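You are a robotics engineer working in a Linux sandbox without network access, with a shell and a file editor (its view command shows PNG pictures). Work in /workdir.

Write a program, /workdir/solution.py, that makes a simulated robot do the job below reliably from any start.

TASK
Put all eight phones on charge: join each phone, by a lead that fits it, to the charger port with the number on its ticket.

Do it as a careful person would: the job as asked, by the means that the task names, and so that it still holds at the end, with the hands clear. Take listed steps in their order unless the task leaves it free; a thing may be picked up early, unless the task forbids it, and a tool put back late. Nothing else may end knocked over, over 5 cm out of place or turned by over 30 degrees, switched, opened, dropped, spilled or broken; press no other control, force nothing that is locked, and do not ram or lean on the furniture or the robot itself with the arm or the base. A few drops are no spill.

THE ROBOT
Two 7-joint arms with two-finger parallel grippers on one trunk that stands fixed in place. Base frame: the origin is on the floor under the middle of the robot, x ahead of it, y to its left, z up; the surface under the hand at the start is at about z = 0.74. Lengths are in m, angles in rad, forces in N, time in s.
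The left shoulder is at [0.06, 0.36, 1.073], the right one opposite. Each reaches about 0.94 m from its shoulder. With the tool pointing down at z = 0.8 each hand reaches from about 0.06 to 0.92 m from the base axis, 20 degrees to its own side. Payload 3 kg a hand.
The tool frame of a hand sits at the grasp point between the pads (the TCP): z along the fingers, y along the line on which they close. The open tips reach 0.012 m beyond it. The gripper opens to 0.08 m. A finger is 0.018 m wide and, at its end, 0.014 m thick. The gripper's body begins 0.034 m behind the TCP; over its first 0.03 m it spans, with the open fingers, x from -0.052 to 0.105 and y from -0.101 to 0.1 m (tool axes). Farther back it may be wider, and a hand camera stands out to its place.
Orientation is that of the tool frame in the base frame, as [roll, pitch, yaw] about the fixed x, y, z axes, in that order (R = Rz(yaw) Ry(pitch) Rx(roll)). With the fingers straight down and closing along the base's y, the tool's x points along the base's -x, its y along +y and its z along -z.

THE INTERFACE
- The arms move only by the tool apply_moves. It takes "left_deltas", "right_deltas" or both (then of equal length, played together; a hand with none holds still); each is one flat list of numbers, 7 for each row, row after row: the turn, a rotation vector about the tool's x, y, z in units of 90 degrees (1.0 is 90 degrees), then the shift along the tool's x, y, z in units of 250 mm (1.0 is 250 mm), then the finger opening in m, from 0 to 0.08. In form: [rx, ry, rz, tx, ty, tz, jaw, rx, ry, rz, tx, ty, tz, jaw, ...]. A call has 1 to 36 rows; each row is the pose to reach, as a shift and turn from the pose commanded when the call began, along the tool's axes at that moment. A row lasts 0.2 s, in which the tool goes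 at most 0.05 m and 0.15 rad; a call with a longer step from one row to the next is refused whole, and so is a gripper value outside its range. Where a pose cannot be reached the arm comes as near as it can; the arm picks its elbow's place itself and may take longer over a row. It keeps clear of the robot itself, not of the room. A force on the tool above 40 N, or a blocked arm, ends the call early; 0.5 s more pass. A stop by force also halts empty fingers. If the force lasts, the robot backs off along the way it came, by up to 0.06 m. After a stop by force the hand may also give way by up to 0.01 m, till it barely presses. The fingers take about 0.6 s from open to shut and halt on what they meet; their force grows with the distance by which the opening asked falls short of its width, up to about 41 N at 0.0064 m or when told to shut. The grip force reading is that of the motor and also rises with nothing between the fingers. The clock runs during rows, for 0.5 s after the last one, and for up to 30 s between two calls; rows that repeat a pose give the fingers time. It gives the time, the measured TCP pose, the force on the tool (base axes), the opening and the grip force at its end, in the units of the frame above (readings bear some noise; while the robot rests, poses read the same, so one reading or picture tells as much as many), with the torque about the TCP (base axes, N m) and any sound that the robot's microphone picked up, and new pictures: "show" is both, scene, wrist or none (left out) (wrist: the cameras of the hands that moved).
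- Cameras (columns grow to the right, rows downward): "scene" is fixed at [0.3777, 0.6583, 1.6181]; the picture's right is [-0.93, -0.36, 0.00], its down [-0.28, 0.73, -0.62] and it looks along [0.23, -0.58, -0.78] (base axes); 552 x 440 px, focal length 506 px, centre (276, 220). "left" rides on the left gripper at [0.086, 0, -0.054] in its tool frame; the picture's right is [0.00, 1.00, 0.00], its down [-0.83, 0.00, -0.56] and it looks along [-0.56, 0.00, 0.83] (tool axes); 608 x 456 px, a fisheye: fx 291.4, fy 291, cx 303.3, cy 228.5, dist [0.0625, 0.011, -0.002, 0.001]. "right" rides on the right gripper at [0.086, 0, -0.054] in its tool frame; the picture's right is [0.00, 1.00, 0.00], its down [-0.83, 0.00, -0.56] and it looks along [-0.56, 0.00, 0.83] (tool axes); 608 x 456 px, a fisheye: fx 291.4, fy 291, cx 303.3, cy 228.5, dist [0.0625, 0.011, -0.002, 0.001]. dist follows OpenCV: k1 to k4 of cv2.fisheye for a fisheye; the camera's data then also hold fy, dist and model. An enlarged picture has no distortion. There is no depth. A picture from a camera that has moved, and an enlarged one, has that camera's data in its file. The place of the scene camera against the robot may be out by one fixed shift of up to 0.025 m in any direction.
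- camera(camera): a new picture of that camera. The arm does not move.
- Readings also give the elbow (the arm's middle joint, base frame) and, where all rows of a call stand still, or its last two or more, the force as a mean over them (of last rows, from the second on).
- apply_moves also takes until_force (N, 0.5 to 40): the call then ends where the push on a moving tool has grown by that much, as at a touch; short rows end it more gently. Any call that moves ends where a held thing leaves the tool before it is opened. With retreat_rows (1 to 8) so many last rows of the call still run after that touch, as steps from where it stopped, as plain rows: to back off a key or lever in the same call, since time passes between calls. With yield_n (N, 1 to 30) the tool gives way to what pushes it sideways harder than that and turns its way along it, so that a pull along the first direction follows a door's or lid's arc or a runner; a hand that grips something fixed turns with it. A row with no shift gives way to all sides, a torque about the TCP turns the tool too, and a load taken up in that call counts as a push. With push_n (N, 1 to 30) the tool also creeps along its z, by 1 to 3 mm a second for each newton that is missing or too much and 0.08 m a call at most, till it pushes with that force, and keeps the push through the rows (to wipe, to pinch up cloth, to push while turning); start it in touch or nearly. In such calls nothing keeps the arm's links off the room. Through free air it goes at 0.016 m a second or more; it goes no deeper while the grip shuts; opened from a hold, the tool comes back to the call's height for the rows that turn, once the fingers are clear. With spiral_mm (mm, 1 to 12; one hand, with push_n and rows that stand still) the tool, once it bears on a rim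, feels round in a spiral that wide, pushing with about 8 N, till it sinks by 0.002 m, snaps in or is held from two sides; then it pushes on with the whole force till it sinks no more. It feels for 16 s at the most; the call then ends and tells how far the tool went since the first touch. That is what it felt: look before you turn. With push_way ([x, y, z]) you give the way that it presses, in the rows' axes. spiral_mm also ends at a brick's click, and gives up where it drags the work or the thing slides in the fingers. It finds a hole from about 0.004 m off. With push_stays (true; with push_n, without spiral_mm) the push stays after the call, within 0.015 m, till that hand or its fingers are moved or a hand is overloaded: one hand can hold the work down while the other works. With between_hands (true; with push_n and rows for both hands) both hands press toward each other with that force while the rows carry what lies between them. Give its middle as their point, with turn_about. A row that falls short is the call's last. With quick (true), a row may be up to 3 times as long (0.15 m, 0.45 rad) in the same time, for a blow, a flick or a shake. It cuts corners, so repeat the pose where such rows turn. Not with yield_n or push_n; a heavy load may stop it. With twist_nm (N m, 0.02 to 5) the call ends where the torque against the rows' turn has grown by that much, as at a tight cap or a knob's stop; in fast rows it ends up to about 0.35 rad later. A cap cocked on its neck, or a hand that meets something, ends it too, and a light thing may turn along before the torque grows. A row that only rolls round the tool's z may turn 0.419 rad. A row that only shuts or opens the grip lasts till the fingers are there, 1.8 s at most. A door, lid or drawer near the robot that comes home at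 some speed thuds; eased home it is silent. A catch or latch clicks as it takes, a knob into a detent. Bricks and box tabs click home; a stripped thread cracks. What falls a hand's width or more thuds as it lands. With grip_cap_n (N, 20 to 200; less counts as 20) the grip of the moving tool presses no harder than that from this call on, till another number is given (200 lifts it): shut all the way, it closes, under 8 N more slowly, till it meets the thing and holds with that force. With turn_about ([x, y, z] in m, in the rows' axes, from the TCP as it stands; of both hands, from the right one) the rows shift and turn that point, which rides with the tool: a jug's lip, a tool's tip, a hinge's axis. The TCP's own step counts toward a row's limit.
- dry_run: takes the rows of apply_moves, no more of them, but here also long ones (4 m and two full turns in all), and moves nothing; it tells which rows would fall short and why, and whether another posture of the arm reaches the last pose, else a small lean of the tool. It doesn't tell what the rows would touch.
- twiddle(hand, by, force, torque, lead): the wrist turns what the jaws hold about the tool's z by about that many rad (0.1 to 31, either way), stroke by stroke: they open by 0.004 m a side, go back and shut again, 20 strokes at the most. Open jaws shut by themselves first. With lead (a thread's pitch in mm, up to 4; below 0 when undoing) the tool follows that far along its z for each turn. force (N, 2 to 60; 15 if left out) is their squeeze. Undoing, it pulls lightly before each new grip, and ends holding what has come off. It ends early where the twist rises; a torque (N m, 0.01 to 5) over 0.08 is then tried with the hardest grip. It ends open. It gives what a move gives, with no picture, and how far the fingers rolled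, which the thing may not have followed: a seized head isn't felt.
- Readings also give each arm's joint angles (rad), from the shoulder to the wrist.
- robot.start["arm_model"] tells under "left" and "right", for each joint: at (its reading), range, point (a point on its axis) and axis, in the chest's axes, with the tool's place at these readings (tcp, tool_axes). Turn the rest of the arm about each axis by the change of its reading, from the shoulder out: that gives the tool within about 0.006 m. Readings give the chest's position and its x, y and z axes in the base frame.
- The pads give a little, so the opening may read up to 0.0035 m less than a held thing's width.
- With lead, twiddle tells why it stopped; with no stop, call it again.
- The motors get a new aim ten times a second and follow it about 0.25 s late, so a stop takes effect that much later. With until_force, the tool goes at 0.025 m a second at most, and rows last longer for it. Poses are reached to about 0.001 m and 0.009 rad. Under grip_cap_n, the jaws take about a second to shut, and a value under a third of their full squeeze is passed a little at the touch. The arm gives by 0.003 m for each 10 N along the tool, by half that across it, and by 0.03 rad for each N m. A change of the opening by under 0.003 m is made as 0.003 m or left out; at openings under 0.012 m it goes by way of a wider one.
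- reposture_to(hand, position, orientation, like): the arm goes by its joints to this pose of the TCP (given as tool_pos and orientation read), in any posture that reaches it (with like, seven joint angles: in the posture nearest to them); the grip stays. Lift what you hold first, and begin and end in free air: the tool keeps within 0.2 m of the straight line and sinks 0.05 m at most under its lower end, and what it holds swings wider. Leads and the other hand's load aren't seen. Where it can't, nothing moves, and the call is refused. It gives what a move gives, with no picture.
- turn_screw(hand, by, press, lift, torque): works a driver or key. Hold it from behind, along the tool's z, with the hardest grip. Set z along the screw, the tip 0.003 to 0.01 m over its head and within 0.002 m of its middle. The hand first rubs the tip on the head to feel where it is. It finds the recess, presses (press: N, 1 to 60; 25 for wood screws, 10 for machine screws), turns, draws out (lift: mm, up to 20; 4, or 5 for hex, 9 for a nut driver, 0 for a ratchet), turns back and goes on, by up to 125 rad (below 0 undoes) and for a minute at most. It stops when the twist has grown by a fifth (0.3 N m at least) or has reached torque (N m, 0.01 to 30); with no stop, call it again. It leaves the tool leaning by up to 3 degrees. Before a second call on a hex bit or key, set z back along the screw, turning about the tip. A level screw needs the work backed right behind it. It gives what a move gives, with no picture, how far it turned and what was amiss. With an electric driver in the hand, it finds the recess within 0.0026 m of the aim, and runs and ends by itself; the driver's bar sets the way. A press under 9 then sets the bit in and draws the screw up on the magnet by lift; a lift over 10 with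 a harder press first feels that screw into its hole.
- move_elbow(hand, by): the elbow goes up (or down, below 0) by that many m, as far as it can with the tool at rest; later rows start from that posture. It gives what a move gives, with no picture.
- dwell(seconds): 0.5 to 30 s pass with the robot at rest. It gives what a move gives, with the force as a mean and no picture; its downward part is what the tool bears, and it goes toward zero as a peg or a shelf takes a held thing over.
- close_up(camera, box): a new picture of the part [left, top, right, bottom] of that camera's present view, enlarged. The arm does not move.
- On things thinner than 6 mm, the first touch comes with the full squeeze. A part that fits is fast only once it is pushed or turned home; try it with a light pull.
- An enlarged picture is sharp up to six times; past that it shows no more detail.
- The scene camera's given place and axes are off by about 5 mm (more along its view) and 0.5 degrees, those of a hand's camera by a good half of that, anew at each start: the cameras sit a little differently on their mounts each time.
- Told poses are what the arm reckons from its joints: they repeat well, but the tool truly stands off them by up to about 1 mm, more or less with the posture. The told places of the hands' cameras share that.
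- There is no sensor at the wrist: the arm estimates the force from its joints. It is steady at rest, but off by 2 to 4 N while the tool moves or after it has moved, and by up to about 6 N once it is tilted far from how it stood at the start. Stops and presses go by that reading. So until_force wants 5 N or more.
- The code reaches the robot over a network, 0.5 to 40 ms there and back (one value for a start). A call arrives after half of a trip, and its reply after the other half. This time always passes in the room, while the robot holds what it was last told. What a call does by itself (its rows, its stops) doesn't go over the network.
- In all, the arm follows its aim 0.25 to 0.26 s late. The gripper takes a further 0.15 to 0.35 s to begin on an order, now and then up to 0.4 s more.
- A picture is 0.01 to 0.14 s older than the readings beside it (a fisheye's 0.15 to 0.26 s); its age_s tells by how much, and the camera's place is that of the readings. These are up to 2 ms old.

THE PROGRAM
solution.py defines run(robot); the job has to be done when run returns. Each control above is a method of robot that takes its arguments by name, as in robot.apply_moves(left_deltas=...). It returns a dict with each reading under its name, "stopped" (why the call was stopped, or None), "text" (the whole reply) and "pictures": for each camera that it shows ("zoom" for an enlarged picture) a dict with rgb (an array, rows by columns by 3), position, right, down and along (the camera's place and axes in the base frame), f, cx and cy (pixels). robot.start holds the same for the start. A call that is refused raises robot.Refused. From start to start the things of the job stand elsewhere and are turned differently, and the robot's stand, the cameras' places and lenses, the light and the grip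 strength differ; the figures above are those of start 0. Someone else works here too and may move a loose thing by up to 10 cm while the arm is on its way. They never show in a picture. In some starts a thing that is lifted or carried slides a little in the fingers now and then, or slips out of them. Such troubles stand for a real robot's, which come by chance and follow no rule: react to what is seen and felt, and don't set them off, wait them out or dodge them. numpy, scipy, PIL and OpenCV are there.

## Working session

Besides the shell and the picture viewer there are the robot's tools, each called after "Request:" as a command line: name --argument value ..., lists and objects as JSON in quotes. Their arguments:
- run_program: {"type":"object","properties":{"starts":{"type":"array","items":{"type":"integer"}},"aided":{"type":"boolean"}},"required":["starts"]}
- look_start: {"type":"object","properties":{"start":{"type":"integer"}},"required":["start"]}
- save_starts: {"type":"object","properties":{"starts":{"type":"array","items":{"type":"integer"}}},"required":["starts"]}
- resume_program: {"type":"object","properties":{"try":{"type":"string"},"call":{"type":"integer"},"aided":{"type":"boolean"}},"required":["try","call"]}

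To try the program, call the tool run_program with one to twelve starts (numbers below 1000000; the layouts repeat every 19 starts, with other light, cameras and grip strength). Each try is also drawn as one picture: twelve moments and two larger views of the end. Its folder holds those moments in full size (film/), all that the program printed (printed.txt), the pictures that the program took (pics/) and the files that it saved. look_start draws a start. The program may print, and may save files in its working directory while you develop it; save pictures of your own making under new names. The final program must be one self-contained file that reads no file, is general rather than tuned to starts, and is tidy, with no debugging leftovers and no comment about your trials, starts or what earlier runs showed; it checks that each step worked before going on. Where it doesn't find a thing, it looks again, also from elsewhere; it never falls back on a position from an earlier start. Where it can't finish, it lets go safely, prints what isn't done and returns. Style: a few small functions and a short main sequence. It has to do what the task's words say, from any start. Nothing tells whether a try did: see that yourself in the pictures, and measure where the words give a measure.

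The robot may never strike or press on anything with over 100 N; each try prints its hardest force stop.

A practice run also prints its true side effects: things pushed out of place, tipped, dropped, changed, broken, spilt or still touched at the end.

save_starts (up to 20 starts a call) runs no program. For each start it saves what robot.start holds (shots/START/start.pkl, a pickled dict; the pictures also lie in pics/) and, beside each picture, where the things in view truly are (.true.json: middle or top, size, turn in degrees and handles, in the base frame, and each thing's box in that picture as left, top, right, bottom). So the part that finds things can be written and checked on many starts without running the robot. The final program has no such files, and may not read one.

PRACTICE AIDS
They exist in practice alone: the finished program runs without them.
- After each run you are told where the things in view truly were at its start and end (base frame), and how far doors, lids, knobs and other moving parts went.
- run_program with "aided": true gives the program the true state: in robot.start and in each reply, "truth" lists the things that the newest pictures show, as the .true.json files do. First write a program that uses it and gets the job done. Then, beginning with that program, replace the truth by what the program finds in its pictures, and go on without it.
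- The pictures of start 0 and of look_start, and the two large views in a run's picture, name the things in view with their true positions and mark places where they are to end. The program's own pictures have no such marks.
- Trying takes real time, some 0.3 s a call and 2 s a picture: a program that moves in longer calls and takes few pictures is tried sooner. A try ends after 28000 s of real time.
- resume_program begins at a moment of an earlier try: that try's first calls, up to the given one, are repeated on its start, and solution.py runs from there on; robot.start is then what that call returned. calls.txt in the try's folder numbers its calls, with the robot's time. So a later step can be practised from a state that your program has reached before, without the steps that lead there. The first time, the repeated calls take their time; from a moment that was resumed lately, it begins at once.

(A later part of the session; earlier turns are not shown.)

```bash
cd /workdir && cat src/f_hands.py && cat dside.py
```

```text
# ---------------------------------------------------------------- picking up and laying down

GAP = 0.0025    # between an open finger and the plug
HANGING = 0.5   # the height of the hand at which a lead hangs clear of the table

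# How a plug is held: its middle in the tool frame, the hand's lean at which it lies level, its roll,
# and whether it was set square in the fingers rather than picked off the table.
Hold = namedtuple('Hold', 'kind middle lean roll square')


def look_down(arm):
    """A map of this arm's side of the table."""
    arm.jaw = 0.08
    arm.rise(0.18)
    arm.jaw, post = 0.03, (np.array([0.11, arm.side * 0.335, 0.39]), tool_axes(0, -0.35))
    arm.move(*post, rest=2)
    arm.unwind()
    arm.go(*post)
    xs, ys = (-0.21, 0.045, 0.3), np.sort(arm.side * np.array([-0.03, 0.27, 0.57]))
    views = [arm.look(plane([0, 0, 0], [1, 0, 0], [0, 1, 0], xs[i:i + 2], ys[j:j + 2]), 0.004) for i in (0, 1) for j in (0, 1)]
    arm.views = views  # dev
    return Map(views, [xs[0], ys[0]], [xs[2], ys[2]])


def hover(arm, place, axes):
    """Bring the hand over a place on the table."""
    if arm.pos[2] > 0.17:
        arm.go(spot(place, 0.16), axes)
    arm.go(spot(place, 0.06), axes, rest=2)


def touch_down(arm, pos, axes):
    """Lower the hand to a place on the table, slowly and by feel at the end."""
    arm.go(pos + 0.016 * UP, axes, step=0.02)
    arm.move(pos, axes, until_force=7, rest=1)


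def let_go(arm, by=0.012):
    """Open the fingers by so much and draw the hand straight up."""
    arm.grip(min(arm.width + by, 0.08))
    arm.move(arm.pos + 0.045 * UP, step=0.02)


def inspect(arm, plug, yaw):
    """Look at a plug from close by, aslant and then from behind; gives how exactly it lies."""
    place, views = flat(plug.pos), []
    asides = place + 1j * np.exp(1j * yaw) * arm.side * np.array([0.08, -0.08, 0.05, -0.05, 0.025, -0.025, 0])
    for where in (asides[np.argmax(hand_fits(arm, asides, yaw, 0.06))], place):
        hover(arm, where, tool_axes(yaw))
        views.append(arm.look(plug.pos, 0.04))
    seen = measure(views, plug)
    note('pair', *views, plug, seen); print('close', seen.kind.name, seen.kind.shade, 'at', seen.pos, 'd', (1e3 * (seen.pos - plug.pos)).round(1), 'hd %.2f yaw %.2f roll %.2f pitch %.2f low %.1f score %.2f' % (seen.heading, yaw, seen.roll, seen.pitch, seen.low * 1e3, seen.score), seen.fits)  # dev
    if seen.score < (0.45 if plug.kind.shade == WHITE else 0.2) or abs(flat(seen.pos) - place) > 0.012:
        raise Failed('the plug is no longer where it was seen')
    return seen


def take_plug(arm, plug, yaw, lean):
    """Grip a plug, if possible so that it lies level when the hand leans by this much, and raise it."""
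    about = np.pi * (abs(wrap(yaw - plug.heading)) > np.pi / 2)
    pitch = 0 if about else np.clip(lean + plug.pitch, -0.35 * ramp(plug.pos[0], 0.2, 0.12), lean + 0.05)
    skew, width = abs(wrap(yaw + about - plug.heading)), plug.kind.width * np.cos(plug.roll) + plug.kind.height * abs(np.sin(plug.roll))
    opening = arm.jaw = width / np.cos(skew) + 0.018 * np.tan(skew) + 2 * GAP
    axes, middle = tool_axes(yaw, pitch), plug.pos + GRIP_AT * plug.axes[:, 0]
    roll = plug.roll * (plug.kind.name != 'round')
    depth = min(plug.kind.height / 2 + 0.0015 * abs(np.sin(roll)), middle[2] - 0.0006 - 0.009 * abs(np.sin(pitch)))
    pos = middle + (depth - FINGER_TIP) * axes[:, 2]
    touch_down(arm, pos, axes)
    print('down', (1e3 * (arm.pos - pos)).round(1), arm.reply['stopped'] is not None, 'depth %.1f' % (1e3 * depth))  # dev
    if arm.pos[2] > pos[2] + depth + 0.0008:
        raise Failed('a finger came down on something')
    arm.grip(0)
    print('width %.1f of %.1f' % (1e3 * arm.width, 1e3 * width))  # dev
    if arm.width > width + 0.0003:      # a cable has got in between: grip above it
        arm.grip(opening)
        arm.move(pos + depth * UP, axes, rest=1)
        arm.grip(0)
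        print('again %.1f' % (1e3 * arm.width))  # dev
    if abs(roll) > 0.6 and arm.holds(plug.kind.height):     # the squeeze has set it on edge
        roll = np.sign(roll) * np.pi / 2
    elif abs(roll) < 0.6 and arm.holds(plug.kind.width - 0.0012):   # or flat
        roll = 0.0
    elif not (width - 0.003 < arm.width < width + 0.0003 or holds_square(arm, plug.kind)):
        raise Failed('the fingers did not close on the plug alone')
    hold = Hold(plug.kind, (plug.pos - arm.pos) @ tool_axes(plug.heading, pitch) * [1, 0, 1], pitch - plug.pitch, roll, False)
    arm.go(arm.pos + 0.02 * UP - 0.003 * plug.axes[:, 0], step=0.01)
    return hold


def take_cable(arm, table, grip):
    """Pinch a cable that lies on the table."""
    table.tried.append(grip.place)
    arm.jaw = grip.opening
    hover(arm, grip.place, tool_axes(grip.yaw))
    touch_down(arm, spot(grip.place, FINGER_TIP + 0.0002), tool_axes(grip.yaw))
    arm.grip(0)
    print('cable', round(arm.pos[2], 4), arm.width)  # dev
    if not 0.0006 < arm.width < 0.0026:
        raise Failed('the fingers did not close on the cable alone')


def drag(arm, table, pull):
    """Pull a lead along the table by its cable."""
    note('drag', pull.grip.place, pull.grip.yaw, pull.goal, pull.yaw); print('drag', np.round([pull.cost, pull.grip.place, pull.grip.yaw, pull.goal, pull.yaw], 3))  # dev
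    take_cable(arm, table, pull.grip)
    arm.go(spot(pull.grip.place, 0.025), step=0.012)
    arm.go(spot(pull.goal, 0.025), tool_axes(pull.yaw), step=0.02)
    arm.move(spot(pull.goal, 0.016), until_force=7, rest=1)
    let_go(arm)


def lift_off(arm):
    """Raise the held plug from the table, on this side of the rack."""
    arm.go(arm.pos + [-0.012, -arm.side * 0.005, 0.035], step=0.02)
    y = abs(arm.pos[1])
    arm.go(np.array([min(arm.pos[0], 0.12), arm.side * min(y, max(y - 0.05, 0.32)), 0.14]), step=0.03)


def hang_out(arm, place, yaw):
    """Lift the held lead till it hangs over a place, free of all the others."""
    arm.go(np.array([min(arm.pos[0], 0.15), np.clip(arm.pos[1], -0.38, 0.38), 0.2]), step=0.02)
    arm.go(spot(place, HANGING), tool_axes(yaw), step=0.02, rest=3)
    print('hang', np.round(place, 3)); note('hang', arm.look([spot(place), spot(place, 0.25)], 0.15), place)  # dev


def put_down(arm, place, yaw, lean=0.0):
    """Lay what the hand holds on the table."""
    print('put', np.round(place, 3), round(yaw, 2), round(lean, 2))  # dev
    axes = tool_axes(yaw, np.clip(lean, 0, 0.14))
    arm.rise(0.06)
    arm.go(spot(place, np.clip(arm.pos[2], 0.06, 0.14)), axes, step=0.025)
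    touch_down(arm, spot(place, 0.0145), axes)
    let_go(arm)


def leave_rack(arm):
    """Lift what the hand holds clear of the rack and the charger."""
    arm.go(np.array([min(arm.pos[0], 0.17), arm.pos[1], max(arm.pos[2], 0.13)]), step=0.02)


def give_up(arm):
    """After a step that failed: lay down whatever the hand carries, and raise the hand."""
    if arm.jaw == 0 and arm.width > 0.0006 and arm.pos[2] > 0.025:
        with suppress(Failed):
            leave_rack(arm)
            return put_down(arm, 0.08 + 0.36j * arm.side, 0.5 * arm.side)
    let_go(arm, 0.012 if abs(arm.pos[1]) > 0.19 else 0.004)


# ---------------------------------------------------------------- plugging in

# The tries at a port: how far the plug's nose is raised, how far it is trusted that the plug shows low or high
# in the fingers, and which way the port is swept first.
TRIES = [(0.0, (0, 0.5), 0), (-0.04, (1, 1), 1), (0.06, (0, 0), -1)]


def lean_for(arm, port):
    """How far the hand has to lean forward to reach a port."""
    return 0.14 * (abs(flat(port) - arm.shoulder) > FAR)


def fit_for(hold, least):
    """Whether a plug held like this can be pushed into a port at which the hand has to lean by least."""
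    return abs(hold.roll) < 0.08 and least - (0.06 if hold.kind.name == 'A' else 0.25) < hold.lean < 0.35


def holds_square(arm, kind):
    """Whether the fingers are shut on the sides of such a plug; a round one may be turned any way."""
    return arm.holds(kind.width) or (kind.name == 'round' and arm.holds(kind.width + 0.0026))


def facing(arm, hold, gap=0.0):
    """The pose in which the other hand, pointing at the held plug's tip, has its fingers round the body's front."""
    axes = arm.axes @ tool_axes(0, hold.lean).T @ turn(roll=hold.roll)
    return (arm.pos + arm.axes @ hold.middle + (FINGER_TIP + 0.004 + gap) * axes[:, 0],
            axes @ [[0, 0, -1], [-arm.side, 0, 0], [0, arm.side, 0]])


def regrip(arm, helper, hold, lean):
    """Have the other hand take the held plug and turn it square to the fingers, which then grip it anew."""
    kind = hold.kind
    hold = hold._replace(roll=hold.roll + np.pi * arm.side * (kind.name == 'C' and arm.side * hold.roll < -0.9))
    square = Hold(kind, np.array([GRIP_AT, 0, FINGER_TIP - kind.height / 2 - 0.0005]), lean, 0.0, True)
    if arm.pos[2] < 0.3:
        arm.go(np.array([0.04, arm.side * min(abs(arm.pos[1]), 0.25), 0.2]), tool_axes())
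    arm.go(np.array([0.04, arm.side * 0.08, 0.26]), tool_axes(-arm.side * np.pi / 2, 0.7 + hold.lean), rest=2)
    try:
        helper.jaw = kind.height + 0.013
        helper.go(*facing(arm, hold, 0.1))
        helper.go(*facing(arm, hold, 0.025), step=0.02, rest=1)
        helper.move(*facing(arm, hold), until_force=7, rest=1)
        print('helper', (1e3 * (helper.pos - facing(arm, hold)[0])).round(1), helper.reply['stopped'] is not None, 'roll %.2f' % hold.roll)  # dev
        helper.grip(0)
        print('helper width %.1f' % (1e3 * helper.width)); note('g', arm.look(arm.pos + arm.axes @ [-0.006, 0, 0.008], 0.026))  # dev
        if not kind.height - 0.0022 < helper.width < kind.height + 0.003:
            raise Failed('the other hand did not get hold of the plug')
        arm.grip(kind.width + 0.009)
        helper.move(*facing(arm, square), rest=2)
        print('turned', (1e3 * (helper.pos - facing(arm, square)[0])).round(1), 'width %.1f' % (1e3 * helper.width))  # dev
        arm.grip(0)
    finally:
        helper.grip(kind.height + 0.009)
        helper.move(helper.pos - 0.08 * helper.axes[:, 2], step=0.02)
        park(helper)
    print('regripped %.1f' % (1e3 * arm.width)); note('g', arm.look(arm.pos + arm.axes @ [-0.006, 0, 0.008], 0.026))  # dev
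    arm.go(np.array([0.06, arm.side * 0.2, 0.2]), tool_axes(0, lean))
    if not holds_square(arm, kind):
        raise Failed('the plug did not sit square in the fingers')
    return square


def approach(arm, at_mouth, axes):
    """Bring the held plug before a port; gives whether nothing was in the way."""
    if np.linalg.norm(arm.pos - at_mouth) > 0.02:
        arm.go(spot(flat(at_mouth) - 0.021, max(at_mouth[2] + 0.025, 0.12)), axes, step=0.025)
        arm.go(at_mouth + [-0.013, 0, 0.02], axes, step=0.03)
    arm.move(at_mouth - [0.009, 0, 0], axes, until_force=10, rest=2)
    if arm.width < 0.004:
        raise Failed('the plug slipped out of the fingers')
    return np.linalg.norm(arm.pos - at_mouth + [0.009, 0, 0]) < 0.003


def aim(arm, hold, trust):
    """By how much to raise the hand: by a share of how low the plug shows in the fingers.

    A round plug is kept a little low, as it can else lift its light phone over the cradle's brackets."""
    middle = arm.pos + arm.axes @ hold.middle
    view = arm.look(arm.pos + arm.axes @ [-0.006, 0, 0.008], 0.026)
    lift = lift_in_grip(view, Plug(hold.kind, *middle[:2], 0, z=middle[2])) - 0.3 * max(arm.width - hold.kind.width, 0)
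    note('port', view, hold.kind, arm.pos, arm.axes, hold.middle, None); print('port', 'lift %.1f' % (1e3 * lift), arm.width)  # dev
    return np.clip(-lift * trust[int(lift > 0)], -0.0025, 0.0025) - 0.0008 * (hold.kind.name == 'round')


def sweep(arm, at_mouth, axes, way):
    """Wipe the held plug's tip across a phone's port, to push aside a cable that may hang there."""
    arm.go(at_mouth + [-0.008, 0.013 * way, 0.0025], axes, step=0.01)
    arm.move(arm.pos + [0.014, 0, 0], axes, until_force=6, step=0.001)
    print('touch', (1e3 * (arm.pos - at_mouth)).round(1))  # dev
    arm.move(arm.pos - [0.001, 0, 0], axes)
    arm.move(arm.pos - [0, 0.026 * way, 0], axes, until_force=10)
    print('swept', (1e3 * (arm.pos - at_mouth)).round(1)); note('g', arm.look(arm.pos + arm.axes @ [-0.006, 0, 0.008], 0.026))  # dev


def push_home(arm, kind, at_mouth, axes):
    """Push the held plug into the port before it, gently till it has found its way; gives whether it snapped in."""
    arm.go(at_mouth - [0.003, 0, 0], axes, step=0.003)
    arm.heard('snap')
    goal = at_mouth + [kind.tip + 0.009, 0, 0]
    for force in (9, 24, 33):
        arm.move(goal, axes, until_force=force, step=0.001)
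        print('push', force, arm.reply['stopped'] is not None, (1e3 * (arm.pos - at_mouth)).round(1), arm.sounds)  # dev
        if arm.heard('snap'):
            return True
        if force > 9 and not 0.002 < arm.pos[0] - at_mouth[0] < kind.tip + 0.004:
            break
        goal[1:] = arm.pos[1:] - [0, 0.0005 * (kind.name == 'round')]
    note('stuck', arm.look(arm.pos + arm.axes @ [-0.006, 0, 0.008], 0.026))  # dev
    return False


def reseat(arm, port):
    """Take a narrow phone that has slid back over its cradle's brackets by its sides and draw it forward again."""
    axes, arm.jaw = tool_axes(0, 0.4), 0.06
    pos = port + [0.036, 0, 0.001] - FINGER_TIP * axes[:, 2]
    try:
        arm.go(spot(flat(pos) - 0.05, 0.22), axes)
        arm.go(pos + [-0.005, 0, 0.022], axes, step=0.025)
        arm.move(pos, axes, until_force=10, rest=1)
        arm.grip(0)
        print('reseat', (1e3 * (arm.pos - pos)).round(1), arm.width)  # dev
        if arm.width > 0.04:
            arm.move(arm.pos - [0.022, 0, 0], until_force=8, step=0.002)
        print('drawn', (1e3 * (arm.pos - pos)).round(1))  # dev
        let_go(arm)
        note('g', arm.look(port + [0.03, 0, 0], 0.06))  # dev
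    finally:
        park(arm)


def try_port(arm, helper, hold, port, tilt, trust, way):
    """One try at a port, with the plug's nose raised by tilt and after a sweep this way; gives whether it snapped in."""
    axes = tool_axes(0, hold.lean + tilt - 0.03 * (hold.kind.name == 'round'))
    at_mouth = port - axes @ hold.middle - axes @ tool_axes(0, hold.lean)[0] * (BODY + hold.kind.tip)
    if not approach(arm, at_mouth, axes):
        print('not there', (1e3 * (arm.pos - at_mouth)).round(1))  # dev
        leave_rack(arm)
        return False
    at_mouth[2] += aim(arm, hold, trust)
    if way and hold.kind.name != 'A':
        sweep(arm, at_mouth, axes, way * arm.side)
    if push_home(arm, hold.kind, at_mouth, axes):
        return True
    gave_way = hold.kind.name == 'round' and arm.pos[0] - at_mouth[0] > hold.kind.tip + 0.004
    arm.move(at_mouth - [0.012, 0, 0], axes, step=0.003)
    if gave_way:
        leave_rack(arm)
        arm.go(np.array([0.05, arm.side * 0.33, 0.2]), tool_axes(), step=0.025)
        reseat(helper, port)
    return False


def plug_in(arm, helper, hold, phone, end):
    """Plug the held plug into its port and let it go; if it won't go in, try other ways and then a new grip."""
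    port = phone.ports[end]
    for fresh in (True, False):
        if not (fresh and fit_for(hold, lean_for(arm, port))):
            hold = regrip(arm, helper, hold, lean_for(arm, port))
        for way in TRIES:
            if try_port(arm, helper, hold, port, *way):
                let_go(arm, 0.004)
                phone.seated[end] = True
                note('done', arm.look(port - [0.02, 0, 0], 0.04)); print('== in', phone.number, end, round(arm.reply['time']))  # dev
                return
        leave_rack(arm)
    raise Failed(f'the {hold.kind.name} plug for ticket {phone.number} did not snap in')


def unplug(arm, phone, end):
    """Grip the plug that sits in a port and draw it out; gives how it is held."""
    kind, port = phone.kinds[end], phone.ports[end]
    hold = Hold(kind, np.array([GRIP_AT, 0, FINGER_TIP - kind.height / 2]), lean_for(arm, port), 0.0, True)
    axes = tool_axes(0, hold.lean)
    pos = port - axes @ hold.middle - [BODY, 0, 0]
    arm.go(spot(flat(pos) - 0.012, 0.2), axes)
    for room, aside in ((0.01, 0), (0.003, 0), (0.003, 0.001), (0.003, -0.001)):     # neighbours may leave little room
        arm.jaw = kind.width + room
        arm.go(pos + [0, aside, 0.016], axes, step=0.03, rest=2)
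        arm.move(pos + [0, aside, 0], axes, until_force=10, rest=1)
        print('unplug', (1e3 * (arm.pos - pos)).round(1))  # dev
        if arm.pos[2] < pos[2] + 0.002:
            break
    hold = hold._replace(middle=hold.middle + (pos - arm.pos) @ axes * [1, 0, 1])
    arm.grip(0)
    print('unplug', arm.width); note('g', arm.look(arm.pos + arm.axes @ [-0.006, 0, 0.008], 0.04))  # dev
    if not holds_square(arm, kind) or not arm.move(arm.pos - [0.02, 0, 0], step=0.002, rest=1):
        let_go(arm, 0.004)
        raise Failed('the plug did not come out of its port')
    phone.seated[end] = False
    leave_rack(arm)
    return hold
from show import *
import re
from scipy import ndimage
def centre(view, middle, kind):
    """lateral place of the mirror line of fingers and plug"""
    step=0.0001
    grid=S.plane(middle+[0,0,kind.height/2],[1,0,0],[0,1,0],S.span(0.008,0.0005),S.span(kind.width/2+0.004,step))
    light=np.log(view.sample(grid).mean(-1)+8)
    e=abs(ndimage.gaussian_filter1d(light,2,axis=1,order=1))
    e=np.sqrt(e); e-=e.mean(1,keepdims=True)
    c=sum(np.convolve(r,r) for r in e); m=len(c)//2
    w=c[m-40:m+41]
    return (np.argmax(w)-40)*step/2
rows=[]
for r in sorted(glob.glob('/workdir/runs/'+sys.argv[1]+'*')):
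    L=load(r); txt=open(r+'/out.txt').read()
    for n,e in enumerate(L):
        if e[0]!='port': continue
        _,view,kind,pos,axes,mid,_=e
        middle=pos+axes@mid
        tip=middle+[S.BODY+kind.tip+0.009,0,0]
        cand=S.CHARGER_PORTS if kind.name=='A' else S.SLOTS+S.UP*S.PORT_HEIGHTS[kind.name]
        port=cand[np.argmin(np.linalg.norm(cand-tip,axis=1))]
        seen,score=S.find_port(view,port,kind.name)
        c=centre(view,middle,kind)
        blk=txt.split('#%d port'%n)[1].split('#')[0]
        ps=re.findall(r'push (\d+) \w+ \[([^\]]*)\] (.*)',blk)
        out=' '.join(f"{f}:{','.join(v.split())}"+('*' if 'snap' in s else '') for f,v,s in ps)
        print(r[-2:],n,kind.name[0],kind.shade,'L' if port[1]>0 else 'R','score %.2f'%score,'port dy %.1f dz %.1f'%tuple(1e3*(seen-port)[1:]),'hand %.1f'%(1e3*(middle-port)[1]),'sym %.1f'%(1e3*c),'need %.1f'%(1e3*(seen[1]-middle[1]-c)),blk.split()[1],'|',out)
```

```bash
cd /workdir && cat src/g_job.py src/b_rack.py; tail -n +151 /tmp/side.txt
```

```text
# ---------------------------------------------------------------- the job

STEPS = 30      # the most looks and moves spent on one side at a time


class Phone:
    """A phone, and for the two ends of its lead: their kinds of plug, their ports and whether they sit in them."""

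    def __init__(self, number, socket, port):
        self.number, self.kinds = int(number), KINDS[:2] if socket == 'C' else KINDS[2:]
        self.ports, self.seated = (CHARGER_PORTS[number - 1], port), [False, False]


def find_phone(arm, slot, number, thickness):
    """Look at a phone's end, from further views if need be, for the kind and place of the port halfway up it."""
    for offset in ([-0.05, 0, 0.06], [-0.07, 0.02, 0.06], [-0.04, -0.02, 0.09]):
        arm.go(slot + offset, tool_axes(), rest=2)
        view = arm.look(slot + 0.006 * UP, 0.03)
        finds = {name: find_port(view, slot + height * UP, name) for name, height in PORT_HEIGHTS.items()}
        name = max(finds, key=lambda name: finds[name][1] - 80 * abs(2 * PORT_HEIGHTS[name] - thickness))
        note('phone', view, slot); print('phone', number, name, finds[name][0], [round(float(f[1]), 2) for f in finds.values()], round(thickness, 4))  # dev
        if finds[name][1] > PLAIN:
            return Phone(number, name, finds[name][0])
    return Phone(number, name, slot + PORT_HEIGHTS[name] * UP)


def find_phones(arm, tickets):
    """The phones on this arm's side: the upper row first, as finished leads come to lie over it."""
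    slots = [4, 5, 0, 1] if arm.side > 0 else [7, 6, 3, 2]
    arm.go(SLOTS[slots[0]] + [-0.05, 0, 0.15], tool_axes())
    phones = [find_phone(arm, SLOTS[slot], *tickets[slot]) for slot in slots]
    park(arm)
    return phones


def check_ports(arm, helper, phones):
    """Look at the ports that ought to hold a plug: strike off those that stand empty, and plug in anew what sits askew."""
    askew, arm.jaw = [], 0.08
    arm.rise(0.18)
    arm.go(np.array([-0.02, arm.side * 0.08, 0.2]), tool_axes(0, 0.2), rest=2)
    for phone, end in product(phones, (0, 1)):
        kind, port = phone.kinds[end], phone.ports[end]
        if phone.seated[end]:
            view = arm.look(port - [BODY, 0, 0], 0.032)
            seen, score = find_port(view, port, kind.name)  # dev
            note('check', view, port, kind.name, True); print('check', phone.number, end, round(score, 2), seen - port)  # dev
            if find_port(view, port, kind.name)[1] > PLAIN:
                print('STRUCK OFF', phone.number, end)  # dev
                phone.seated[end] = False
            elif sits_askew(view, kind, port):
                print('ASKEW', phone.number, end)  # dev
                askew.append((phone, end))
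    for phone, end in askew:
        hold = unplug(arm, phone, end)
        plug_in(arm, helper, regrip(arm, helper, hold, hold.lean), phone, end)


def survey(arm, phones, former, tried):
    """Look at the table and make out the leads on it."""
    scene, anchors = look_down(arm), []
    for phone, end in product(phones, (0, 1)):
        if phone.seated[end] and not all(phone.seated):
            anchors.append(Plug(phone.kinds[end], *scene.low + scene.cells(phone.ports[end] - [BODY, 0, 0]) * scene.step, 0))
            anchors[-1].phone, anchors[-1].score = phone, 20
    table = Table(arm, scene, anchors, former, tried)
    note('over', arm.side, arm.views, table.plugs, table.leads, anchors, former)  # dev
    print('leads', round(arm.reply['time']), [(''.join('-' if not p else p.kind.name[0] + '!' * int(abs(p.roll) > 1) + '*' * bool(p.phone) for p in l.plugs), round(next(c for o in scene.offers for c, _, m in o if m is l) + 8 * sum(p.score for p in l.plugs if p))) for l in table.leads], len(table.plugs))  # dev
    return table


def too_early(phone, waiting):
    """How much better it is to leave this phone for later: most of all if its lead would run across an open upper port."""
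    return 0.5 * waiting.index(phone) + 2.5 * any(other is not phone and other.ports[1][0] > 0.05
                                                  and abs(other.ports[1][1] - phone.ports[0][1]) < 0.012 for other in waiting)


def choose(table, phones):
    """The lead to work on and the phone it is for: a begun lead first, then one that lies on top and is easy to grip."""
    waiting, choices = [phone for phone in phones if not any(phone.seated)], []
    for lead, burden in zip(table.leads, burdens(table.scene, table.leads)):
        begun = [plug.phone for plug in lead.plugs if plug and plug.phone]
        if begun:
            return lead, begun[0]
        cost = 3 * burden + sum(1.5 * table.tries(flat(plug.pos)) if plug else 5 for plug in lead.plugs) + table.awkward(lead)
        choices += [(cost + too_early(phone, waiting), lead, phone) for phone in waiting if phone.kinds[0].shade == lead.shade]
        print('choices', round(float(burden), 1), round(float(table.awkward(lead)), 1), round(float(cost), 1))  # dev
    if not choices:
        raise Failed('no lead for the remaining phones is in sight')
    return min(choices, key=lambda choice: choice[0])[1:]


def connect_charger(arm, helper, table, lead, phone, hold):
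    """Lift the lead that is held by its charger end clear of the others, let it down on top of them and plug that end in."""
    hang_out(arm, table.free_place(lead, 1.5 * arm.side, phone.ports[0]) + 0.02 + 0.02j * arm.side, -arm.side)
    plug_in(arm, helper, hold, phone, 0)


def connect(arm, helper, table, lead, phone, yaw):
    """Pick up the end of a lead that is to go in next and plug it in; if it can only be gripped askew, lay it straight."""
    end = int(phone.seated[0])
    plug = inspect(arm, lead.plugs[end], yaw)
    yaw = grip_yaw(arm, flat(plug.pos), plug.heading)
    if yaw is None:
        raise Failed('the hand has no room at the plug')
    skew, hold = abs(wrap(yaw - plug.heading)), take_plug(arm, plug, yaw, lean_for(arm, phone.ports[end]))
    if skew > 0.5:
        yaw = wrap(arm.side * end + np.pi * (skew > np.pi / 2))
        put_down(arm, table.free_place(lead, yaw, phone.ports[0] if end else None), yaw, hold.lean * (skew < np.pi / 2))
    elif end:
        lift_off(arm)
        plug_in(arm, helper, hold, phone, end)
    else:
        connect_charger(arm, helper, table, lead, phone, hold)


def take_anywhere(arm, table, lead):
    """Get hold of a loose lead by its cable or else by its phone end; gives how long it will hang from the hand."""
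    grips, plug = table.cable_grips(lead, int(lead.plugs[0] is None)), lead.plugs[1]
    grip = min(grips, key=lambda grip: grip.cost, default=None)
    yaw = grip_yaw(arm, flat(plug.pos), plug.heading) if plug and not table.crowded(plug) else None
    if yaw is not None and (not grip or grip.cost > 6 + 8 * table.tries(flat(plug.pos))):
        table.tried.append(flat(plug.pos))
        take_plug(arm, inspect(arm, plug, yaw), yaw, 0)
        return LEAD_LENGTH
    if not grip:
        raise Failed('a lead offers no place to grip it')
    take_cable(arm, table, grip)
    return max(grip.length, LEAD_LENGTH - grip.length)


def start_over(arm, helper, table, lead, phone):
    """Lift a lead, out of its port or off the table, till it hangs free, and lay it out anew."""
    print('fetch back', phone.seated)  # dev
    if phone.seated[0]:
        return connect_charger(arm, helper, table, lead, phone, unplug(arm, phone, 0))
    length, lane = LEAD_LENGTH, 1j * table.free_place(lead, 0).imag
    if phone.seated[1]:
        unplug(arm, phone, 1)
    else:
        length = take_anywhere(arm, table, lead)
    hang_out(arm, 0.2 + lane, 0)
    arm.go(spot(0.2 + lane, length + 0.03), step=0.02)
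    put_down(arm, -0.02 + lane, 0)


def advance(arm, helper, table, lead, phone):
    """Plug in a lead's next end, or else lay it out so that this can be done; each try at one place takes another way."""
    end = int(phone.seated[0])
    plug = None if phone.seated[1] else lead.plugs[end]
    place = flat((plug or lead.plugs[1 - end]).pos)
    tries = table.tries(place)
    table.tried.append(place)
    yaw = grip_yaw(arm, place, plug.heading) if plug and on_table(plug.pos, 0.006) else None
    pull = table.plan_pull(lead, end) if plug and (yaw is None or tries or table.crowded(plug)) else None
    ways = (['grip'] * (yaw is not None) + ['pull'] * bool(pull))[::-1 if pull and table.crowded(plug) else 1]
    ways = (ways + ways)[:3 - end] + ['start over']
    way = ways[tries % len(ways)]
    print('way', way[:5], ways, tries, plug and plug.pos, plug and round(plug.heading, 2))  # dev
    if way == 'grip':
        connect(arm, helper, table, lead, phone, yaw)
    elif way == 'pull':
        drag(arm, table, pull)
    else:
        start_over(arm, helper, table, lead, phone)


def unfinished(phones):
    return [phone for phone in phones if not all(phone.seated)]


def charge_side(arm, helper, phones):
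    """Connect these phones, looking at the table anew before each step and at the ports when a plug pops or all are in."""
    leads, tried = [], []
    for _ in range(STEPS):
        try:
            if arm.heard('pop') or not unfinished(phones):
                check_ports(arm, helper, phones)
                if not unfinished(phones):
                    break
            if _ > DEV_STEPS: break  # dev
            table = survey(arm, phones, leads, tried)
            leads, seated = table.leads, np.sum([phone.seated for phone in phones])
            advance(arm, helper, table, *choose(table, phones))
            if np.sum([phone.seated for phone in phones]) > seated:
                tried.clear()
        except Failed as failure:
            print(f'{failure}; looking again')
            give_up(arm)
    rackview(arm)  # dev
    park(arm)


def run(robot):
    sounds = []
    left, right = Arm(robot, 'left', sounds), Arm(robot, 'right', sounds)
    locate_rack([left, right])
    tickets = calibrate([left, right])
    save_state([left, right], [number for number, _ in tickets])  # dev
    sides = [(left, right, find_phones(left, tickets)), (right, left, find_phones(right, tickets))]
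    for side in sides + sides[:1]:
        if side is sides[0] and DEV_ONCE and any(p.seated[0] for p in sides[1][2]) and unfinished(side[2]): break  # dev
        charge_side(*side)
    undone = [phone.number for *_, phones in sides for phone in unfinished(phones)]
    print(f'Not on charge: tickets {undone}' if undone else 'All eight phones are on charge.')

# ---------------------------------------------------------------- the rack

# Rack frame: origin on the table under the middle of the lower row of phone ports, x into the ports.
SLOTS = np.array([[x, y, z] for x, z in ((0.0, 0.024), (0.1, 0.074)) for y in (0.132, 0.044, -0.044, -0.132)])
TICKET_AT = np.array([0.0365, 0.0, 0.0115])     # from a slot's floor under the port
PORT_HEIGHTS = {'C': 0.0053, 'round': 0.0077}   # over a slot's floor
PLAIN = 0.6                                     # how plainly an empty port shows at least
PORT_SIZES = {'C': (0.0099, 0.0037), 'round': (0.0069, 0.0069), 'A': (0.0127, 0.0052)}
CHARGER_PORTS = np.array([[0.222, 0.112 - 0.032 * i, 0.136] for i in range(8)])
DIGITS = """
..###..  .#####.  .#####.  ...###.  .#####.  ..####.  #######  .#####.
#####..  ###.###  ###.###  ...###.  ###....  .##.###  ....###  ###.###
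#..##..  ##...##  .#...##  ..####.  ##.....  ##.....  ....##.  ##...##
...##..  ....###  ....##.  .##.##.  ######.  ##.##..  ....##.  .##.##.
...##..  ...###.  ..####.  .#..##.  ###.###  #######  ...##..  .#####.
...##..  ..###..  .....##  ##..##.  .....##  ##...##  ..##...  ##...##
...##..  .##....  ##...##  #######  .....##  ##...##  ..##...  ##...##
..###..  #######  ###.###  ....##.  ###.###  .##.###  ..##...  ###.###
#######  #######  .#####.  ....##.  .#####.  ..####.  .###...  .#####.
"""


def ticket_colour(rgb):
    """High on the pale yellow of a ticket."""
    pale = np.minimum(rgb[..., 0], rgb[..., 1])
    return pale * np.clip((pale - rgb[..., 2]) / (0.12 * pale + 1) + 0.3, 0.2, 1) * np.clip(rgb[..., 2] / (0.5 * pale + 1), 0, 1)


def find_rack(view):
    """The rack's origin and yaw, roughly, from the two rows of tickets; None if they don't show."""
    step = 0.003
    xs, ys = np.arange(0.2, 0.95, step), np.arange(-0.55, 0.55, step)
    tickets = SLOTS + TICKET_AT
    maps = {}
    for z in set(tickets[:, 2]):
        grid = plane([0, 0, TABLE_Z + z], [1, 0, 0], [0, 1, 0], xs, ys)
        colour = ticket_colour(view.sample(grid)) * view.sees(grid)
        maps[z] = np.sqrt(np.maximum(cv2.blur(colour, (13, 13)) - cv2.blur(colour, (21, 21)), 0))
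    best = (0, None, None)
    for yaw in span(0.3, 0.03):
        total = sum(ndimage.shift(maps[z], -(turn(yaw) @ [x, y, 0])[:2] / step, order=0) for x, y, z in tickets)
        if total.max() > best[0]:
            row, col = peak(total)
            best = (total.max(), np.array([xs[0] + row * step, ys[0] + col * step, TABLE_Z]), yaw)
    return best


def ticket_corners(view, middle):
    """The corners of the ticket near middle, on the level of middle; None if it isn't plainly seen."""
    step = 0.0005
    grid = plane(middle, [1, 0, 0], [0, 1, 0], span(0.04, step), span(0.04, step))
    colour = ticket_colour(view.sample(grid))
    paper = colour > 0.6 * np.percentile(colour[50:110, 50:110], 80)
    labels, _ = ndimage.label(ndimage.binary_opening(ndimage.binary_fill_holes(paper), iterations=5))
    if not labels[80, 80]:
        return None
    box = cv2.boxPoints(cv2.minAreaRect(np.argwhere(labels == labels[80, 80]).astype(np.float32)))
    lines, offsets = [], span(4, 0.25)
    for a, b in zip(box, np.roll(box, -1, 0)):
        out = np.array([b[1] - a[1], a[0] - b[0]]) / np.linalg.norm(b - a)
        out *= np.sign(out @ (a - box.mean(0)))
        strip = plane(a, b - a, out, np.linspace(0.1, 0.9, 30), offsets)
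        drop = -np.gradient(ndimage.map_coordinates(colour, strip.transpose(2, 0, 1), order=1), axis=1)
        drop = np.maximum(drop - 0.4 * drop.max(1, keepdims=True), 0) + 1e-9
        edge = strip[:, len(offsets) // 2] + np.outer(drop @ offsets / drop.sum(1), out)
        dx, dy, x, y = cv2.fitLine(edge.astype(np.float32), cv2.DIST_HUBER, 0.3, 0.01, 0.01).ravel()
        lines.append([-dy, dx, dy * x - dx * y])
    crossings = np.cross(lines, np.roll(lines, -1, 0))
    local = (crossings[:, :2] / crossings[:, 2:] - 80) * step
    local = local[np.argsort(np.arctan2(*(local - local.mean(0)).T[::-1]))]
    corners = middle + np.c_[local, np.zeros(4)]
    sides = np.linalg.norm(local - np.roll(local, 1, 0), axis=1)
    return corners if np.all(abs(sides - 0.0415) < 0.004) and view.sees(corners, 3).all() else None


def fit_mounts(sightings):
    """Both cameras' mount errors and the tickets' corners, from (hand, view, ticket, corners) sightings."""
    hand, ticket = (np.array([s[i] for s in sightings]) for i in (0, 2))
    pos, axes = np.array([s[1].told_pos for s in sightings]), np.array([s[1].told_axes for s in sightings])
    rays = np.array([(s[3] - s[1].pos) @ s[1].axes for s in sightings])
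    rays /= np.linalg.norm(rays, axis=2, keepdims=True)

    def misses(x):
        errors, corners = x[:12].reshape(2, 6), x[12:].reshape(8, 4, 3)
        local = (corners[ticket] - pos[:, None]) @ axes - errors[hand, None, :3]
        local = local @ Rotation.from_rotvec(errors[:, 3:]).as_matrix()[hand]
        return np.r_[np.cross(rays, local).ravel(), 0.03 * x[:12]]

    guess = [np.median([s[3] for s in sightings if s[2] == i], axis=0) for i in range(8)]
    fit = least_squares(misses, np.r_[np.zeros(12), np.ravel(guess)], loss='soft_l1', f_scale=0.0002, x_scale=0.001)
    return fit.x[:12].reshape(2, 6), fit.x[12:].reshape(8, 4, 3)


def glyph(ink):
    """The largest mark in a picture, cut out and scaled for comparing."""
    labels, _ = ndimage.label(ink)
    rows, cols = np.nonzero(labels == np.argmax(np.bincount(labels[labels > 0])))
    mark = np.float32(ink[rows.min():rows.max() + 1, cols.min():cols.max() + 1])
    mark = cv2.GaussianBlur(cv2.resize(mark, (16, 24), interpolation=cv2.INTER_AREA), (0, 0), 1.0)
    return ((mark - mark.mean()) / np.linalg.norm(mark - mark.mean())).ravel()


def ticket_glyph(view, corners):
    up, left = (corners[1] + corners[2]) / 2 - corners.mean(0), (corners[2] + corners[3]) / 2 - corners.mean(0)
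    grey = view.sample(plane(corners.mean(0), -up, -left, np.linspace(-0.55, 0.92, 74), span(0.7, 0.02))).mean(-1)
    return glyph(grey < np.mean(np.percentile(grey, [5, 90])))


def read_tickets(glyphs):
    """The numbers 1 to 8, shared out among the tickets' glyphs by their likeness."""
    drawn = np.array([[c == '#' for c in row] for row in DIGITS.split()]).reshape(9, 8, 7)
    digits = [glyph(np.kron(drawn[:, n], np.ones((4, 4))) > 0) for n in range(8)]
    return linear_sum_assignment(np.array(glyphs) @ np.array(digits).T, maximize=True)[1] + 1


def find_port(view, guess, name):
    """The middle of a port of this kind near guess, by its bright rim, and how plainly it shows."""
    step, within, (width, height) = 0.0001, 0.0025, PORT_SIZES[name]
    face = np.log(view.sample(plane(guess, UP, [0, 1, 0], *[span(0.009 + within, step)] * 2)).min(-1) + 15)
    y, z = np.meshgrid(span(0.009, step), span(0.009, step))
    beside, above = abs(y) - width / 2, abs(z) - height / 2
    outside = np.hypot(y, z) - width / 2 if name == 'round' else np.maximum(beside, above)
    score = 1
    for side in ((beside > above) & (y > 0), (beside > above) & (y < 0), (beside <= above) & (z > 0), (beside <= above) & (z < 0)):
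        bands = [np.float32(side * np.exp(-0.5 * ((outside - at) / 0.00018) ** 2)) for at in (-0.0004, 0.0003, 0.001)]
        inner, rim, outer = (cv2.matchTemplate(face, band / band.sum(), cv2.TM_CCORR) for band in bands)
        score = score * (np.maximum(rim - inner, 0) + np.maximum(rim - outer, 0)) ** 0.25
    row, col = peak(score) * step - within
    return guess + [0, col, row], score.max()


def park(arm):
    """Take the hand up and out to its own side."""
    place = ([0.42, arm.side * 0.45, 1.1] - arm.origin) @ arm.frame
    arm.rise(place[2] - 0.1)
    arm.move(place, arm.frame.T @ tool_axes())


def locate_rack(arms):
    """Find the rack from above and make it the arms' frame."""
    left, right = arms
    park(right)
    for x, y, z in ((0.48, 0.0, 1.12), (0.42, 0.08, 1.2), (0.54, -0.05, 1.2)):
        left.move(np.array([x, y, z]), tool_axes(0, -0.15), rest=1)
        score, origin, yaw = find_rack(left.look([[0.33, 0.32, 0.78], [0.33, -0.38, 0.78], [0.8, 0.32, 0.8], [0.8, -0.38, 0.8]]))
        if score > 30:
            for arm in arms:
                arm.use_frame(origin, turn(yaw))
            return
    raise Failed('the rack of phones was not found')


def sight_tickets(arm):
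    """Look at the tickets from several sides; gives (hand, view, ticket, corners) for each one plainly seen."""
    sightings = []
    for x, y, z, yaw, pitch, roll in ((0.08, 0.04, 0.24, 0, 0, 0), (0.06, 0.04, 0.22, -1.1, 0, 0), (0.06, 0.04, 0.22, 0, 0, 0.35),
                                      (0.06, 0, 0.22, 1, 0, 0), (0.03, 0.1, 0.17, 0, 0.2, 0), (0.06, 0.1, 0.2, 0, -0.25, -0.3)):
        arm.move(np.array([x, arm.side * y, z]), tool_axes(arm.side * yaw, pitch, arm.side * roll), rest=2)
        view = arm.look(SLOTS + TICKET_AT, 0.03)
        for ticket, middle in enumerate(SLOTS + TICKET_AT):
            corners = ticket_corners(view, middle)
            if corners is not None:
                sightings.append((int(arm.side < 0), view, ticket, corners))
    park(arm)
    return sightings


def calibrate(arms):
    """Set both cameras and the rack's frame right by the tickets; gives each slot's ticket number and phone's thickness."""
    sightings = sight_tickets(arms[0]) + sight_tickets(arms[1])
    if len({ticket for _, _, ticket, _ in sightings}) < 8:
        raise Failed('not all eight tickets were seen')
    errors, corners = fit_mounts(sightings)
    middles = corners.mean(1)
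    skew = np.polyfit(middles[:, 1], (middles - SLOTS)[:, 0], 1)[0]
    offset = (middles - (SLOTS + TICKET_AT) @ turn(-skew).T).mean(0) * [1, 1, 0]
    for arm, error in zip(arms, errors):
        arm.mount_error = error
        arm.use_frame(arm.origin + arm.frame @ offset, arm.frame @ turn(-skew))
    numbers = read_tickets([np.mean([ticket_glyph(view, seen) for _, view, i, seen in sightings if i == ticket], axis=0)
                            for ticket in range(8)])
    return list(zip(numbers, (middles - SLOTS)[:, 2]))
40 13 A 1 L score 0.43 port dy 0.8 dz -0.1 hand 0.5 sym -0.6 need 0.9 3.0 | 9:0.1,-1.,0.1 24:0.2,-1.,-0.
40 15 A 1 L score 0.47 port dy 0.8 dz 0.5 hand 0.5 sym -0.2 need 0.5 3.8 | 9:0.6,0.4,-0.4 24:5.5,1.,-0.1 33:9.2,0.9,-0.*
40 19 r 1 L score 0.64 port dy 0.6 dz 0.6 hand 0.4 sym -0.2 need 0.4 -0.4 | 9:8.9,0.1,0.4*
40 24 A 0 L score 0.60 port dy 0.8 dz 0.6 hand -0.1 sym -0.4 need 1.4 0.4 | 9:1.6,0.7,-0.2 24:8.9,1.,-0.*
40 28 C 0 L score 0.79 port dy 0.8 dz 0.3 hand 0.6 sym -0.3 need 0.5 0.8 | 9:1.4,0.4,-0. 24:6.3,0.3,-0.3*
40 33 A 0 L score 0.41 port dy 0.7 dz 0.5 hand 0.3 sym -0.8 need 1.2 -0.4 | 9:0.8,0.1,0.3 24:9.4,1.1,-0.1*
40 39 C 0 L score 0.44 port dy 0.3 dz 0.1 hand 0.0 sym -0.2 need 0.4 0.0 | 9:-3.2,-0.2,-0. 24:5.6,0.6,-0.1*
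40 44 A 0 L score 0.58 port dy 0.7 dz 0.4 hand -0.3 sym -0.6 need 1.6 0.2 | 9:2.9,0.8,-0.3 24:9.3,1.1,-0.4*
40 48 C 0 L score 1.10 port dy -0.2 dz 0.4 hand -0.4 sym -0.5 need 0.7 0.6 | 9:0.5,0.,0.1 24:5.1,0.4,0.1*
40 64 A 0 R score 0.51 port dy 0.0 dz 0.4 hand 0.3 sym -0.3 need 0.0 0.4 | 9:2.9,0.6,-0.2 24:8.1,0.7,-0.1*
40 68 C 0 R score 0.95 port dy -0.3 dz 0.7 hand -0.2 sym 0.1 need -0.2 -1.4 | 9:3.7,0.2,0.6 24:7.8,0.6,0.7*
40 73 A 0 R score 0.65 port dy -0.3 dz 0.4 hand -0.3 sym -0.5 need 0.5 -0.8 | 9:3.8,0.5,-0.2 24:9.8,0.6,-0.*
40 79 C 0 R score 0.75 port dy -0.5 dz 0.7 hand -1.3 sym -0.3 need 1.1 -0.4 | 9:2.4,0.4,-0.3 24:7.6,0.5,-0.2*
40 86 A 0 R score 0.28 port dy -0.2 dz 1.2 hand 0.2 sym -0.4 need 0.0 1.0 | 9:3.9,0.5,0.6 24:9.2,0.7,0.7*
40 92 C 0 R score 0.60 port dy -0.8 dz 0.6 hand -1.7 sym -0.3 need 1.2 -0.2 | 9:2.6,0.6,-0.5 24:8.,0.8,-0.6*
40 99 A 1 R score 0.54 port dy 0.2 dz 0.7 hand -0.1 sym -0.1 need 0.3 3.8 | 9:3.1,0.3,-0.2 24:8.8,0.7,0.3*
40 103 r 1 R score 0.69 port dy -0.9 dz 0.9 hand -1.5 sym -0.2 need 0.8 0.8 | 9:4.5,0.4,-0.2 24:11.4,0.4,-0.9*
```

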